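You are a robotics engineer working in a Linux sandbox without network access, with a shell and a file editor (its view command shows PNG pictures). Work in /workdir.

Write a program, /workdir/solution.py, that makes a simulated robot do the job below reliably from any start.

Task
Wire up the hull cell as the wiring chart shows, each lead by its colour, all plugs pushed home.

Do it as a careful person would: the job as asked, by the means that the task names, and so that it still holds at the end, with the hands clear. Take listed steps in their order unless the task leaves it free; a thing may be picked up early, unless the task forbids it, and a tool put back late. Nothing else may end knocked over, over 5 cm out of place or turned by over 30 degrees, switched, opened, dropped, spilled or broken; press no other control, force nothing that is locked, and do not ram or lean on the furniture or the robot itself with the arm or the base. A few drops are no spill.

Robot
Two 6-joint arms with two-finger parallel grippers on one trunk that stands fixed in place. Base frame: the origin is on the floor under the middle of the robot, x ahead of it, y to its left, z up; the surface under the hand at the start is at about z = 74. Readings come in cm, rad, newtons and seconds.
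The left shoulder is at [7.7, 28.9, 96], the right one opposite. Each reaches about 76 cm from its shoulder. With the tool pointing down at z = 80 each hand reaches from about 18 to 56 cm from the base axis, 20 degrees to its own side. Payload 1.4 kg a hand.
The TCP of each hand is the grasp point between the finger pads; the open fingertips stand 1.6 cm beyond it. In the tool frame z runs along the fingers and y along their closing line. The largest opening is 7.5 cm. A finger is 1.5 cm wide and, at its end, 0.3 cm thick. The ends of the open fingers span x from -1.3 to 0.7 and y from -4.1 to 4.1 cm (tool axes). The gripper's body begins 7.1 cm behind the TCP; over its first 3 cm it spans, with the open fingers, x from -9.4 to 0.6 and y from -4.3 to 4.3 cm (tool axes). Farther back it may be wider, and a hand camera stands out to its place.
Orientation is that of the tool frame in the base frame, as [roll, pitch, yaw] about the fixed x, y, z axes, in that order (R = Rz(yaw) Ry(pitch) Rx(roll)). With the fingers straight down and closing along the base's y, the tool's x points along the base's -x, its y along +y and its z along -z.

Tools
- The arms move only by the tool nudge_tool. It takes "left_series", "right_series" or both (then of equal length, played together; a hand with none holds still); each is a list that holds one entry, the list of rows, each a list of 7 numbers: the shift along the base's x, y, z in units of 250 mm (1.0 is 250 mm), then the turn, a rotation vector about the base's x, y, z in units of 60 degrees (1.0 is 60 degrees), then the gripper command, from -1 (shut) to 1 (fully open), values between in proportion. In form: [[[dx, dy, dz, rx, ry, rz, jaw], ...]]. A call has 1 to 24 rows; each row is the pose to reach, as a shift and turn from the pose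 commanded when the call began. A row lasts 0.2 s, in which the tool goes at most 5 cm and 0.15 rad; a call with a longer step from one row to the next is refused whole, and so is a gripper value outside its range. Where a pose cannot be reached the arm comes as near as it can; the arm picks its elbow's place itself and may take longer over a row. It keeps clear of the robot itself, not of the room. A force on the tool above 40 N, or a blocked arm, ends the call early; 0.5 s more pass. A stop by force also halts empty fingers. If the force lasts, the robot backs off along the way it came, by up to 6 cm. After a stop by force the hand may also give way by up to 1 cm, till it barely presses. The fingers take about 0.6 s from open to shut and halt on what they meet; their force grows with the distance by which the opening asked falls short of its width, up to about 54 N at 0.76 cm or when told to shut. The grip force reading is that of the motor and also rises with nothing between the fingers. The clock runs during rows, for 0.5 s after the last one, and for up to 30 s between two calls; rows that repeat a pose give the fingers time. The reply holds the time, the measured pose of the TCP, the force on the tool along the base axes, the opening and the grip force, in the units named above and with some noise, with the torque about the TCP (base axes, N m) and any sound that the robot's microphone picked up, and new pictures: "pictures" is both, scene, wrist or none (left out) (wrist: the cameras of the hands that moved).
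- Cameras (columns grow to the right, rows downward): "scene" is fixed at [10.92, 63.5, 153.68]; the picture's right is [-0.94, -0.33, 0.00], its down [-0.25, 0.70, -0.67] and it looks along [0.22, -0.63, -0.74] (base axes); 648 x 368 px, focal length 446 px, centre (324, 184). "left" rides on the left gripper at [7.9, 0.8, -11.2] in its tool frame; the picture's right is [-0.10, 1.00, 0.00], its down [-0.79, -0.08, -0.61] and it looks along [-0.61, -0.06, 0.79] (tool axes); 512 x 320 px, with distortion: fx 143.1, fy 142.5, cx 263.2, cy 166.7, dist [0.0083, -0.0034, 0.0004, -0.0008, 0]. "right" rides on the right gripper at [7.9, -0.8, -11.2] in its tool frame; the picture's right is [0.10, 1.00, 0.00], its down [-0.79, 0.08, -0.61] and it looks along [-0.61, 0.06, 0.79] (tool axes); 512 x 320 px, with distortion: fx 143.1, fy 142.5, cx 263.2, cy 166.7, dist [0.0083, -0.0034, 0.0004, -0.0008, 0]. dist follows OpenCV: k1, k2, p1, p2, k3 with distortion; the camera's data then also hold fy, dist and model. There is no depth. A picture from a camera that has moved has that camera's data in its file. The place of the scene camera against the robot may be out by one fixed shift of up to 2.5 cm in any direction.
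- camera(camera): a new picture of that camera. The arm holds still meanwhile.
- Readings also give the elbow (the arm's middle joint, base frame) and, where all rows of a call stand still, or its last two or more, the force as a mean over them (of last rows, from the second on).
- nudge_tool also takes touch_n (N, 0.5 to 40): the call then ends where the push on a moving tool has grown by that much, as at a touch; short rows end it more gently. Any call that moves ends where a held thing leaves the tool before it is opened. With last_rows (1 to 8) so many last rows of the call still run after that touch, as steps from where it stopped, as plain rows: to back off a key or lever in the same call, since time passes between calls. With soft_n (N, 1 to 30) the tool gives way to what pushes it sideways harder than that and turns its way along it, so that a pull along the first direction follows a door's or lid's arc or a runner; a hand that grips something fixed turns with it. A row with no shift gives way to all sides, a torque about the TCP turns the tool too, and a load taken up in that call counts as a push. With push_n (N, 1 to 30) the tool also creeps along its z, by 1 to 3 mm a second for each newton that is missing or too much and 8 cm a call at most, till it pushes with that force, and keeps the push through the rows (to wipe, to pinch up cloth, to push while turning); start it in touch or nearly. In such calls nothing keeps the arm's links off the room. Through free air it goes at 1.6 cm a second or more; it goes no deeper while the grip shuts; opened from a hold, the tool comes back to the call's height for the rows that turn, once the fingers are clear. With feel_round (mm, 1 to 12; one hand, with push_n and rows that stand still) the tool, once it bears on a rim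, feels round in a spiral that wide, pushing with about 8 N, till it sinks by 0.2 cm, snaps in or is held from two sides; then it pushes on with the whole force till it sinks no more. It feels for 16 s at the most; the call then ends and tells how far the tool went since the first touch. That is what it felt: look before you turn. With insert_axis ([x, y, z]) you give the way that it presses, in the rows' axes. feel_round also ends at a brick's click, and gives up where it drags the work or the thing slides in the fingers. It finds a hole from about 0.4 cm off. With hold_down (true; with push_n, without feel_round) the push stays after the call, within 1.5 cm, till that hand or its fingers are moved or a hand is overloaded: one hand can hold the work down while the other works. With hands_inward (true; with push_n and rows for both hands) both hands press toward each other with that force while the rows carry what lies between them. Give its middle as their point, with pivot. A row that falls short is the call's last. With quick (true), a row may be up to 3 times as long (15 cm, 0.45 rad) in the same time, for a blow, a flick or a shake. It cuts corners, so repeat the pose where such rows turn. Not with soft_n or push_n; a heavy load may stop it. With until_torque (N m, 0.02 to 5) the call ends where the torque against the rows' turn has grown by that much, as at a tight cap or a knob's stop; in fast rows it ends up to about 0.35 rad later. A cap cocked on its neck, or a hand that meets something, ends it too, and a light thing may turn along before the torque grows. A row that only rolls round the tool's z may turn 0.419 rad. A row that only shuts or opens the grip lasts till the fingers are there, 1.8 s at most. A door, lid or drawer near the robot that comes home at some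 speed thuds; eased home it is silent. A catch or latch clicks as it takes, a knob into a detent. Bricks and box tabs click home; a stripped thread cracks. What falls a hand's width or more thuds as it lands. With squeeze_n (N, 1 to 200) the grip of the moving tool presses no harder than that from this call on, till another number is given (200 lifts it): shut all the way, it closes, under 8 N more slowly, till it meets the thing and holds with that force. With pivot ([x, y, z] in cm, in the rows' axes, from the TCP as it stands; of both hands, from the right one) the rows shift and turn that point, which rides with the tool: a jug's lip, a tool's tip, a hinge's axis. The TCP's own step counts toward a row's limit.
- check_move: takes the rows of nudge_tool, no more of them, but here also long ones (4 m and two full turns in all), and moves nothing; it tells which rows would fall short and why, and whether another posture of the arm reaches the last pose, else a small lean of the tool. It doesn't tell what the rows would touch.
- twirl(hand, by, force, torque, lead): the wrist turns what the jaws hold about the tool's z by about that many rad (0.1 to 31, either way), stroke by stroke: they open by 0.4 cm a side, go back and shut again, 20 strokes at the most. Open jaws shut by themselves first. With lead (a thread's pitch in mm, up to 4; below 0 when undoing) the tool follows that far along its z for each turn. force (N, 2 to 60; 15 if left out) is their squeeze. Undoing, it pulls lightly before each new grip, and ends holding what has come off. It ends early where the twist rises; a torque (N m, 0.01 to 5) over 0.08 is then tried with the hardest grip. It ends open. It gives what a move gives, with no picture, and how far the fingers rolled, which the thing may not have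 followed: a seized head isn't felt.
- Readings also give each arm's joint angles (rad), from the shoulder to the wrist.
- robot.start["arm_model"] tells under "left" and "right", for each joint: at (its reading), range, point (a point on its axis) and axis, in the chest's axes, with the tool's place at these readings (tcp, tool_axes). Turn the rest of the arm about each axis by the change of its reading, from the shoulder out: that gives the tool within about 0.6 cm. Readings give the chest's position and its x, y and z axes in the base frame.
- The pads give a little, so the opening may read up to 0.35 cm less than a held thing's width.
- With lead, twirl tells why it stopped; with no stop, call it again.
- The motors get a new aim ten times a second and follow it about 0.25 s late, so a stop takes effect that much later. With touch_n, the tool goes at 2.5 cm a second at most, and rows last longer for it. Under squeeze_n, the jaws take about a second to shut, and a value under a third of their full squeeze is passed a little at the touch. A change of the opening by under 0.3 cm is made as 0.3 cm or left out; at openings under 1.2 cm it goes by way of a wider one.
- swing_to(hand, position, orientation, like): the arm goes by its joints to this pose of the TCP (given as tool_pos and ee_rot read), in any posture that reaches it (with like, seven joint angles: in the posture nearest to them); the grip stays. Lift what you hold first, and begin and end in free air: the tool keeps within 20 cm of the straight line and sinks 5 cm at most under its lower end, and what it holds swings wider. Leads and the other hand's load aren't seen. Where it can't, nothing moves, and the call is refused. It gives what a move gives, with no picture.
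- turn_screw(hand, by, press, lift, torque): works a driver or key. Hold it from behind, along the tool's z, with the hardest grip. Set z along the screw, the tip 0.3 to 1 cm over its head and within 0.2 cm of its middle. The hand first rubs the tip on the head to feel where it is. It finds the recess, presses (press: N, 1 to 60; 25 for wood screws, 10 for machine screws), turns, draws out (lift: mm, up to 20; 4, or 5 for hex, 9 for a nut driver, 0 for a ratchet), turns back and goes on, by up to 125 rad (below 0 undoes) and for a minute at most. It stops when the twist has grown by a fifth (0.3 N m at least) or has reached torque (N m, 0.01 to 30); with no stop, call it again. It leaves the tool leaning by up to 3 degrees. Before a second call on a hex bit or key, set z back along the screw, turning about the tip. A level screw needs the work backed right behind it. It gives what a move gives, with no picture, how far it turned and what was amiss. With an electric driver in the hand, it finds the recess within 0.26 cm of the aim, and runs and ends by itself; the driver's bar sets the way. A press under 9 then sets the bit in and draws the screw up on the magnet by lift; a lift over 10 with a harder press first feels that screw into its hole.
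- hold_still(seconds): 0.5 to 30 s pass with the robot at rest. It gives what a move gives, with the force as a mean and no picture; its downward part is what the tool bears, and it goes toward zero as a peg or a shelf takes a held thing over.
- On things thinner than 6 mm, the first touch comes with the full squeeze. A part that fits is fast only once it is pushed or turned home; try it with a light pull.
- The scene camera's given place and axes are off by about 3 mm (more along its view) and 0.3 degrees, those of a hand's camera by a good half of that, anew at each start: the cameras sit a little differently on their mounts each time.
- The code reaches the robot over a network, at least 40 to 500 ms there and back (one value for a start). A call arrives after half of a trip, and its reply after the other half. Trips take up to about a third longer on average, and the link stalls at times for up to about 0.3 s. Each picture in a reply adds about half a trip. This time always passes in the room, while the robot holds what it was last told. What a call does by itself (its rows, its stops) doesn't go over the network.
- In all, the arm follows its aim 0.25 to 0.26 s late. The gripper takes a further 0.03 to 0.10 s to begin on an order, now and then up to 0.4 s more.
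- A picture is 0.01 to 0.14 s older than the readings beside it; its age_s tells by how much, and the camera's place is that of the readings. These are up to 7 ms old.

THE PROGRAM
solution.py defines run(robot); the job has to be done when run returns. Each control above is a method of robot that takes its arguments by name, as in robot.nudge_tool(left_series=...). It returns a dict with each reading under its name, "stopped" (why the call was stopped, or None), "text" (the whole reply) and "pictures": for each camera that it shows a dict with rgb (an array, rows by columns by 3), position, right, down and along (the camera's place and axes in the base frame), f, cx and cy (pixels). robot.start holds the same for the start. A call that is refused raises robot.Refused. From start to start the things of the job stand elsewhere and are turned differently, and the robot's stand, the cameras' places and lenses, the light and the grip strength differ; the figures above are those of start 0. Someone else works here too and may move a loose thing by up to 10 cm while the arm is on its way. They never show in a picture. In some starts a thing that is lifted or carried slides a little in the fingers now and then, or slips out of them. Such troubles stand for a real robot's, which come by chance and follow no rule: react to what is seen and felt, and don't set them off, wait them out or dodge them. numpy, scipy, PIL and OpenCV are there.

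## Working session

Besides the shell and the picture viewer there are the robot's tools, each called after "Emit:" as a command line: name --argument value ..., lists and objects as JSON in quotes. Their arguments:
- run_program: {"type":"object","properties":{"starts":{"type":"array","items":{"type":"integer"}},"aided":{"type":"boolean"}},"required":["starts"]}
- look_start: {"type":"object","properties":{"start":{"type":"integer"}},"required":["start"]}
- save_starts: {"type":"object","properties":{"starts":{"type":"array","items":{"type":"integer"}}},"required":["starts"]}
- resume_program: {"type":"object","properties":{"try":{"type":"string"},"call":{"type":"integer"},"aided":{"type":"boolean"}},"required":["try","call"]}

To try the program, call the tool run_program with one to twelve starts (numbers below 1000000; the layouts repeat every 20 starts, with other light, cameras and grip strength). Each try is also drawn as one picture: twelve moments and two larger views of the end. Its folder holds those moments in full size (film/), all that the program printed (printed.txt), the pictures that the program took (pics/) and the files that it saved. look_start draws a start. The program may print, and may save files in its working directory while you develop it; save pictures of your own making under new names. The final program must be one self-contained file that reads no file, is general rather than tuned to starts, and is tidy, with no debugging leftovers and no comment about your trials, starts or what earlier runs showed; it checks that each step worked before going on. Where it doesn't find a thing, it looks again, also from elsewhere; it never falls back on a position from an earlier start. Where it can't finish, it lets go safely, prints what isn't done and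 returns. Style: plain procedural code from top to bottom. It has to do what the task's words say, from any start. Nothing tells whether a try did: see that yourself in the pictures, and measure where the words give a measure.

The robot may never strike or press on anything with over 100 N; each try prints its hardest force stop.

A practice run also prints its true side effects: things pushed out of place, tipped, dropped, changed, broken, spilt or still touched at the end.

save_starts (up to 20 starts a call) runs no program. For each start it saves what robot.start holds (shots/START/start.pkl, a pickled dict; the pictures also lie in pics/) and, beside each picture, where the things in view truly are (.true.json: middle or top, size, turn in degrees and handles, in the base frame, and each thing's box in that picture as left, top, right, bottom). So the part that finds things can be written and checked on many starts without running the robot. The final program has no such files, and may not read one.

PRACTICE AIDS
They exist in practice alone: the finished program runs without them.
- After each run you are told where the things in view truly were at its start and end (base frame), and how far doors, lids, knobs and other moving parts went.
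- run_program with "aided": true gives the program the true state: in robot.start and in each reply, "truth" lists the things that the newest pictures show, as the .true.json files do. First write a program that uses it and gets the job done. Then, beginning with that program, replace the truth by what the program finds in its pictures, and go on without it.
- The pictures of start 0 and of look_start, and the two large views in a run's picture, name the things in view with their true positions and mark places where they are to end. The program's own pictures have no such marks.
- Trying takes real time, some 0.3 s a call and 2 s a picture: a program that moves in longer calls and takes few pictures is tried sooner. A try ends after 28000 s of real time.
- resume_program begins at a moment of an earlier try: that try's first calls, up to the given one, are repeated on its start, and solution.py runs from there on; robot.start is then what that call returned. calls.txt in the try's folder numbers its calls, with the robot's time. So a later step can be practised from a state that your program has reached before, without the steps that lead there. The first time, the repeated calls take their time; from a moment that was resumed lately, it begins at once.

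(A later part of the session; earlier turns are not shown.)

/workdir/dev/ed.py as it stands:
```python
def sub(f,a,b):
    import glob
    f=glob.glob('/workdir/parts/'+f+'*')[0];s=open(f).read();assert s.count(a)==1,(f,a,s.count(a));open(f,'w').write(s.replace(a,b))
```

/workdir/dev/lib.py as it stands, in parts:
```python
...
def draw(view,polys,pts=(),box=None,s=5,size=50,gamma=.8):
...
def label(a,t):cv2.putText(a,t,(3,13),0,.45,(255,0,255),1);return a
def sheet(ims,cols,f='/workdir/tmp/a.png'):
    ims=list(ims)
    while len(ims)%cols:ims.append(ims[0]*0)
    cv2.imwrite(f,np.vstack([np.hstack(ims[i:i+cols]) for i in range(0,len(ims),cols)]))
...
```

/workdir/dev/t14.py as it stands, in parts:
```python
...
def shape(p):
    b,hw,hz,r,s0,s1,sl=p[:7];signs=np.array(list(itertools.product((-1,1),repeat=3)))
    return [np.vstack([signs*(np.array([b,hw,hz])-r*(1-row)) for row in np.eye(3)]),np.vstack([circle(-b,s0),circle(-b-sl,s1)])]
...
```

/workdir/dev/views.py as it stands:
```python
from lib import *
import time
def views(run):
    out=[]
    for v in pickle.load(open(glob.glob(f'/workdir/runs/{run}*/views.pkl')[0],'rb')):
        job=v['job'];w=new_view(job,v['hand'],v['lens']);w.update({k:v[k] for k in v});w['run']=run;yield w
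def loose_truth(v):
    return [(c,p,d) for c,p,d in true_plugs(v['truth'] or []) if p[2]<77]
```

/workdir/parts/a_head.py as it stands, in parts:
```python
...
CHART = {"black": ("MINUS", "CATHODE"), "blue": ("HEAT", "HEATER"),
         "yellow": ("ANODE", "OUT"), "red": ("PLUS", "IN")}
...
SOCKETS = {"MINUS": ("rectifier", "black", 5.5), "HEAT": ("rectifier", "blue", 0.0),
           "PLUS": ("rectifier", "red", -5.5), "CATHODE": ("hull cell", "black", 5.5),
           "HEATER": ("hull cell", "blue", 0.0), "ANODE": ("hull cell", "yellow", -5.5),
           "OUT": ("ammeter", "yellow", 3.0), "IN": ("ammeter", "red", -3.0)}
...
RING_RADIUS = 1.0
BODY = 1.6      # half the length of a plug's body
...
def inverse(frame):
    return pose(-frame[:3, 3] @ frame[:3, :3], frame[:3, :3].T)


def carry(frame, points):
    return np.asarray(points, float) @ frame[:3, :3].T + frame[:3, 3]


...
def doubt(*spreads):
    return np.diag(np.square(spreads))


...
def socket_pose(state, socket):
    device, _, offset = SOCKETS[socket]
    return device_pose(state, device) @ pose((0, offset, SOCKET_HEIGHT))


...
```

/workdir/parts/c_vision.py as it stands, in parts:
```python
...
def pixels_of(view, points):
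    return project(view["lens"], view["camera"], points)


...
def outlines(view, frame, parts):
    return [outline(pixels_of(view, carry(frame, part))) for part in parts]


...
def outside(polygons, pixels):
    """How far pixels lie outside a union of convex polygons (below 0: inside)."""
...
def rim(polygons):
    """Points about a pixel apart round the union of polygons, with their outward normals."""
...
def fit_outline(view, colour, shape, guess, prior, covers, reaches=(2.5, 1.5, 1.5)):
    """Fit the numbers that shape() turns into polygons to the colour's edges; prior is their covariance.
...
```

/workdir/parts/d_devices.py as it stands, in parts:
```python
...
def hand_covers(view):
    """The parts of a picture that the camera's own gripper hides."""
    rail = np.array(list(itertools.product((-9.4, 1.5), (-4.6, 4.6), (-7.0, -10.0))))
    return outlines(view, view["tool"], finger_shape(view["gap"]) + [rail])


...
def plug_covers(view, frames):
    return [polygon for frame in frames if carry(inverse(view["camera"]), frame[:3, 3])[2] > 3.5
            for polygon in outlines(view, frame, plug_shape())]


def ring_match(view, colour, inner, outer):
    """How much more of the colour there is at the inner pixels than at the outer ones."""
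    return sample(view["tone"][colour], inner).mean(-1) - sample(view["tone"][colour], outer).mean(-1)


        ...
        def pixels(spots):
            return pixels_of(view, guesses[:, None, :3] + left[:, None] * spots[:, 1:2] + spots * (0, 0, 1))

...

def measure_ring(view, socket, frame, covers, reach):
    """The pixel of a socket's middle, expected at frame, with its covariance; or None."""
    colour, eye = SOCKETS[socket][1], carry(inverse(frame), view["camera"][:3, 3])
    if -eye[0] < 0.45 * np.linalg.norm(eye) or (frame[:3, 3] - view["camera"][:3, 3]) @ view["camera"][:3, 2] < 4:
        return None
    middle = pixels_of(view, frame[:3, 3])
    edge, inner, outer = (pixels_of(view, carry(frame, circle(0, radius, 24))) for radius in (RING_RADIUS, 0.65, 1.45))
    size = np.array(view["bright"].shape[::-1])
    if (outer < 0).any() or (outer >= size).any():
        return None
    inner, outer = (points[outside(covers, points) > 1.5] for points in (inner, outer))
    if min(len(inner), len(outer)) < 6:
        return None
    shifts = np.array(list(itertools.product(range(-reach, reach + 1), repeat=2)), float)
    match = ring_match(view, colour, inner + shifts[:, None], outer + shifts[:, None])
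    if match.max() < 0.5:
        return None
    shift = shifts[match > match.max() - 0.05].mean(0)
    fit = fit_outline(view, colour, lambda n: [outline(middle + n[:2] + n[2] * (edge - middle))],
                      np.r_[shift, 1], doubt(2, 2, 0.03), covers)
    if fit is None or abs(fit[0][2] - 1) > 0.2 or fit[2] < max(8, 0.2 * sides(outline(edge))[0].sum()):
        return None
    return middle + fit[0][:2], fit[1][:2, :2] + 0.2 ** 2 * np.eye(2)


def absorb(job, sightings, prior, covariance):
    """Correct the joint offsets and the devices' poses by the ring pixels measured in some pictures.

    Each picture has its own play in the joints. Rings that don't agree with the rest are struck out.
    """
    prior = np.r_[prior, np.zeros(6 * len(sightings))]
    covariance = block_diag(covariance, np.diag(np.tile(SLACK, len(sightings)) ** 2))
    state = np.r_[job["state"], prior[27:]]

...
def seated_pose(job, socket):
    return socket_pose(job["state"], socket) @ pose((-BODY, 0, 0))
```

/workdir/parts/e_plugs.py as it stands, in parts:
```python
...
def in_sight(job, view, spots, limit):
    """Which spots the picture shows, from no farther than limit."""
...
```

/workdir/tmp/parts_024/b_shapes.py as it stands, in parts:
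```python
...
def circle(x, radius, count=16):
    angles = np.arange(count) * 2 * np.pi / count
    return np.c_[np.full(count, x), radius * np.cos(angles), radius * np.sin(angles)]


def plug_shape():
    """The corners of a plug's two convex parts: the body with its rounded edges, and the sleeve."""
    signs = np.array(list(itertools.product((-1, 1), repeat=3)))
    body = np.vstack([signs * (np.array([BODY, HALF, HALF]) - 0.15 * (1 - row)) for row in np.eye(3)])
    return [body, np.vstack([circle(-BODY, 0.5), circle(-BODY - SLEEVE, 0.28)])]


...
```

```bash
cd /workdir/dev && cp -r ../parts ../tmp/parts_032 && python - <<'E'
from ed import sub
import re
f='/workdir/parts/d_devices.py';s=open(f).read()
a=s.index('def measure_ring');b=s.index('def absorb')
s=s[:a]+'''def measure_socket(view, socket, frame, covers, plugged):
    """Find a socket that is expected at frame by its ring, and by its plug if it has one.

    Returns their middle in the socket's frame, the pixel where it shows, and that pixel's covariance; or None.
    """
    colour, eye, spot = SOCKETS[socket][1], carry(inverse(frame), view["camera"][:3, 3]), (-BODY * plugged, 0, 0)
    parts = [circle(0, RING_RADIUS, 24)] + [part + spot for part in plug_shape() if plugged]
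    depth = carry(inverse(view["camera"]) @ frame, np.vstack(parts))[:, 2]
    if depth.min() < 3.5 or -eye[0] < 0.45 * np.linalg.norm(eye):
        return None
    middle, shapes = pixels_of(view, carry(frame, spot)), outlines(view, frame, parts)
    points, normals = rim(shapes)
    if plugged:
        inner, outer = (points + step * normals * view["lens"]["f"] / depth.max() for step in (-0.25, 0.4))
    else:
        inner, outer = (pixels_of(view, carry(frame, circle(0, radius, 24))) for radius in (0.65, 1.45))
    if (outer < 0).any() or (outer >= view["bright"].shape[::-1]).any():
        return None
    inner, outer = (pixels[outside(covers, pixels) > 1.5] for pixels in (inner, outer))
    if min(len(inner), len(outer)) < (0.6 * len(points) if plugged else 6):
        return None
    shifts = np.array(list(itertools.product(range(-6, 7), repeat=2)), float)
    match = ring_match(view, colour, inner + shifts[:, None], outer + shifts[:, None])
    if match.max() < 0.5:
        return None
    fit = fit_outline(view, colour, lambda n: [middle + n[:2] + n[2] * (shape - middle) for shape in shapes],
                      np.r_[shifts[match > match.max() - 0.05].mean(0), 1], doubt(2, 2, 0.03), covers)
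    if fit is None or abs(fit[0][2] - 1) > 0.2 or fit[2] < max(8, (0.4 if plugged else 0.2) * len(points)):
        return None
    return spot, middle + fit[0][:2], fit[1][:2, :2] + (0.7 if plugged else 0.2) ** 2 * np.eye(2)


'''+s[b:]
open(f,'w').write(s)
E
cat > m3.py <<'E'
from views import *
R=[];ims=[]
for run in sys.argv[1:]:
  for v in views(run):
    job=v['job']
    if not job['plugged'] or len(v['sighting'][3])<2:continue
    held=job['arms'][v['hand']]['held']
    for s in job['plugged']:
        plugs=[seated_pose(job,o) for o in job['plugged'] if o!=s and np.linalg.norm(seated_pose(job,o)[:3,3]-v['camera'][:3,3])<np.linalg.norm(seated_pose(job,s)[:3,3]-v['camera'][:3,3])]+([v['tool']@held['grip']] if held else [])
        covers=hand_covers(v)+plug_covers(v,plugs);f=socket_pose(job['state'],s)
        m=measure_socket(v,s,f,covers,True)
        p=pixels_of(v,carry(f,(-BODY,0,0)));d=(carry(f,(-BODY,0,0))-v['camera'][:3,3])@v['camera'][:3,2]
        vis=in_sight(job,dict(v,covers=covers),carry(f,[(-BODY,0,0)]),30)[0] and bool(held)
        if m: R.append((list(CHART).index(SOCKETS[s][1]),*(m[1]-p),d,bool(held)))
        if vis and (m is None or np.abs(m[1]-p).max()>1.5) and len(ims)<40:
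            ims.append(label(draw(v,outlines(v,seated_pose(job,s),plug_shape()),size=28,s=3),f"{run[9:]} {v['n']} {None if m is None else (m[1]-p).round(1)}"))
R=np.array(R);print(len(R),len(ims))
for k,c in enumerate(CHART):
    for h in (1,0):
        r=R[(R[:,0]==k)&(R[:,4]==h)]
        if len(r):print(c,h,len(r),r[:,1:3].mean(0),r[:,1:3].std(0),np.abs(r[:,1:3]).max(0),'cm',(r[:,1:3]*r[:,3:4]/143).std(0))
sheet(ims,8)
E
python m3.py 032_start5 032_start11 032_start13 032_start16 032_start18 032_start10
```

```text
175 25
black 1 53 [-0.21  0.26] [1.43 0.33] [6.11 1.42] cm [0.18 0.04]
black 0 4 [0.67 0.35] [0.36 0.44] [1.2  1.03] cm [0.03 0.06]
blue 1 85 [0.3  0.46] [1.21 0.3 ] [6.42 1.43] cm [0.15 0.04]
blue 0 6 [0.3  0.05] [0.42 0.45] [1.01 0.91] cm [0.06 0.06]
yellow 1 18 [-0.39  0.39] [1.02 0.45] [2.65 1.35] cm [0.12 0.06]
yellow 0 5 [ 0.   -0.07] [0.36 0.71] [0.71 1.21] cm [0.04 0.08]
red 1 4 [-0.8  0.4] [1.03 0.36] [1.9  0.93] cm [0.13 0.05]
```

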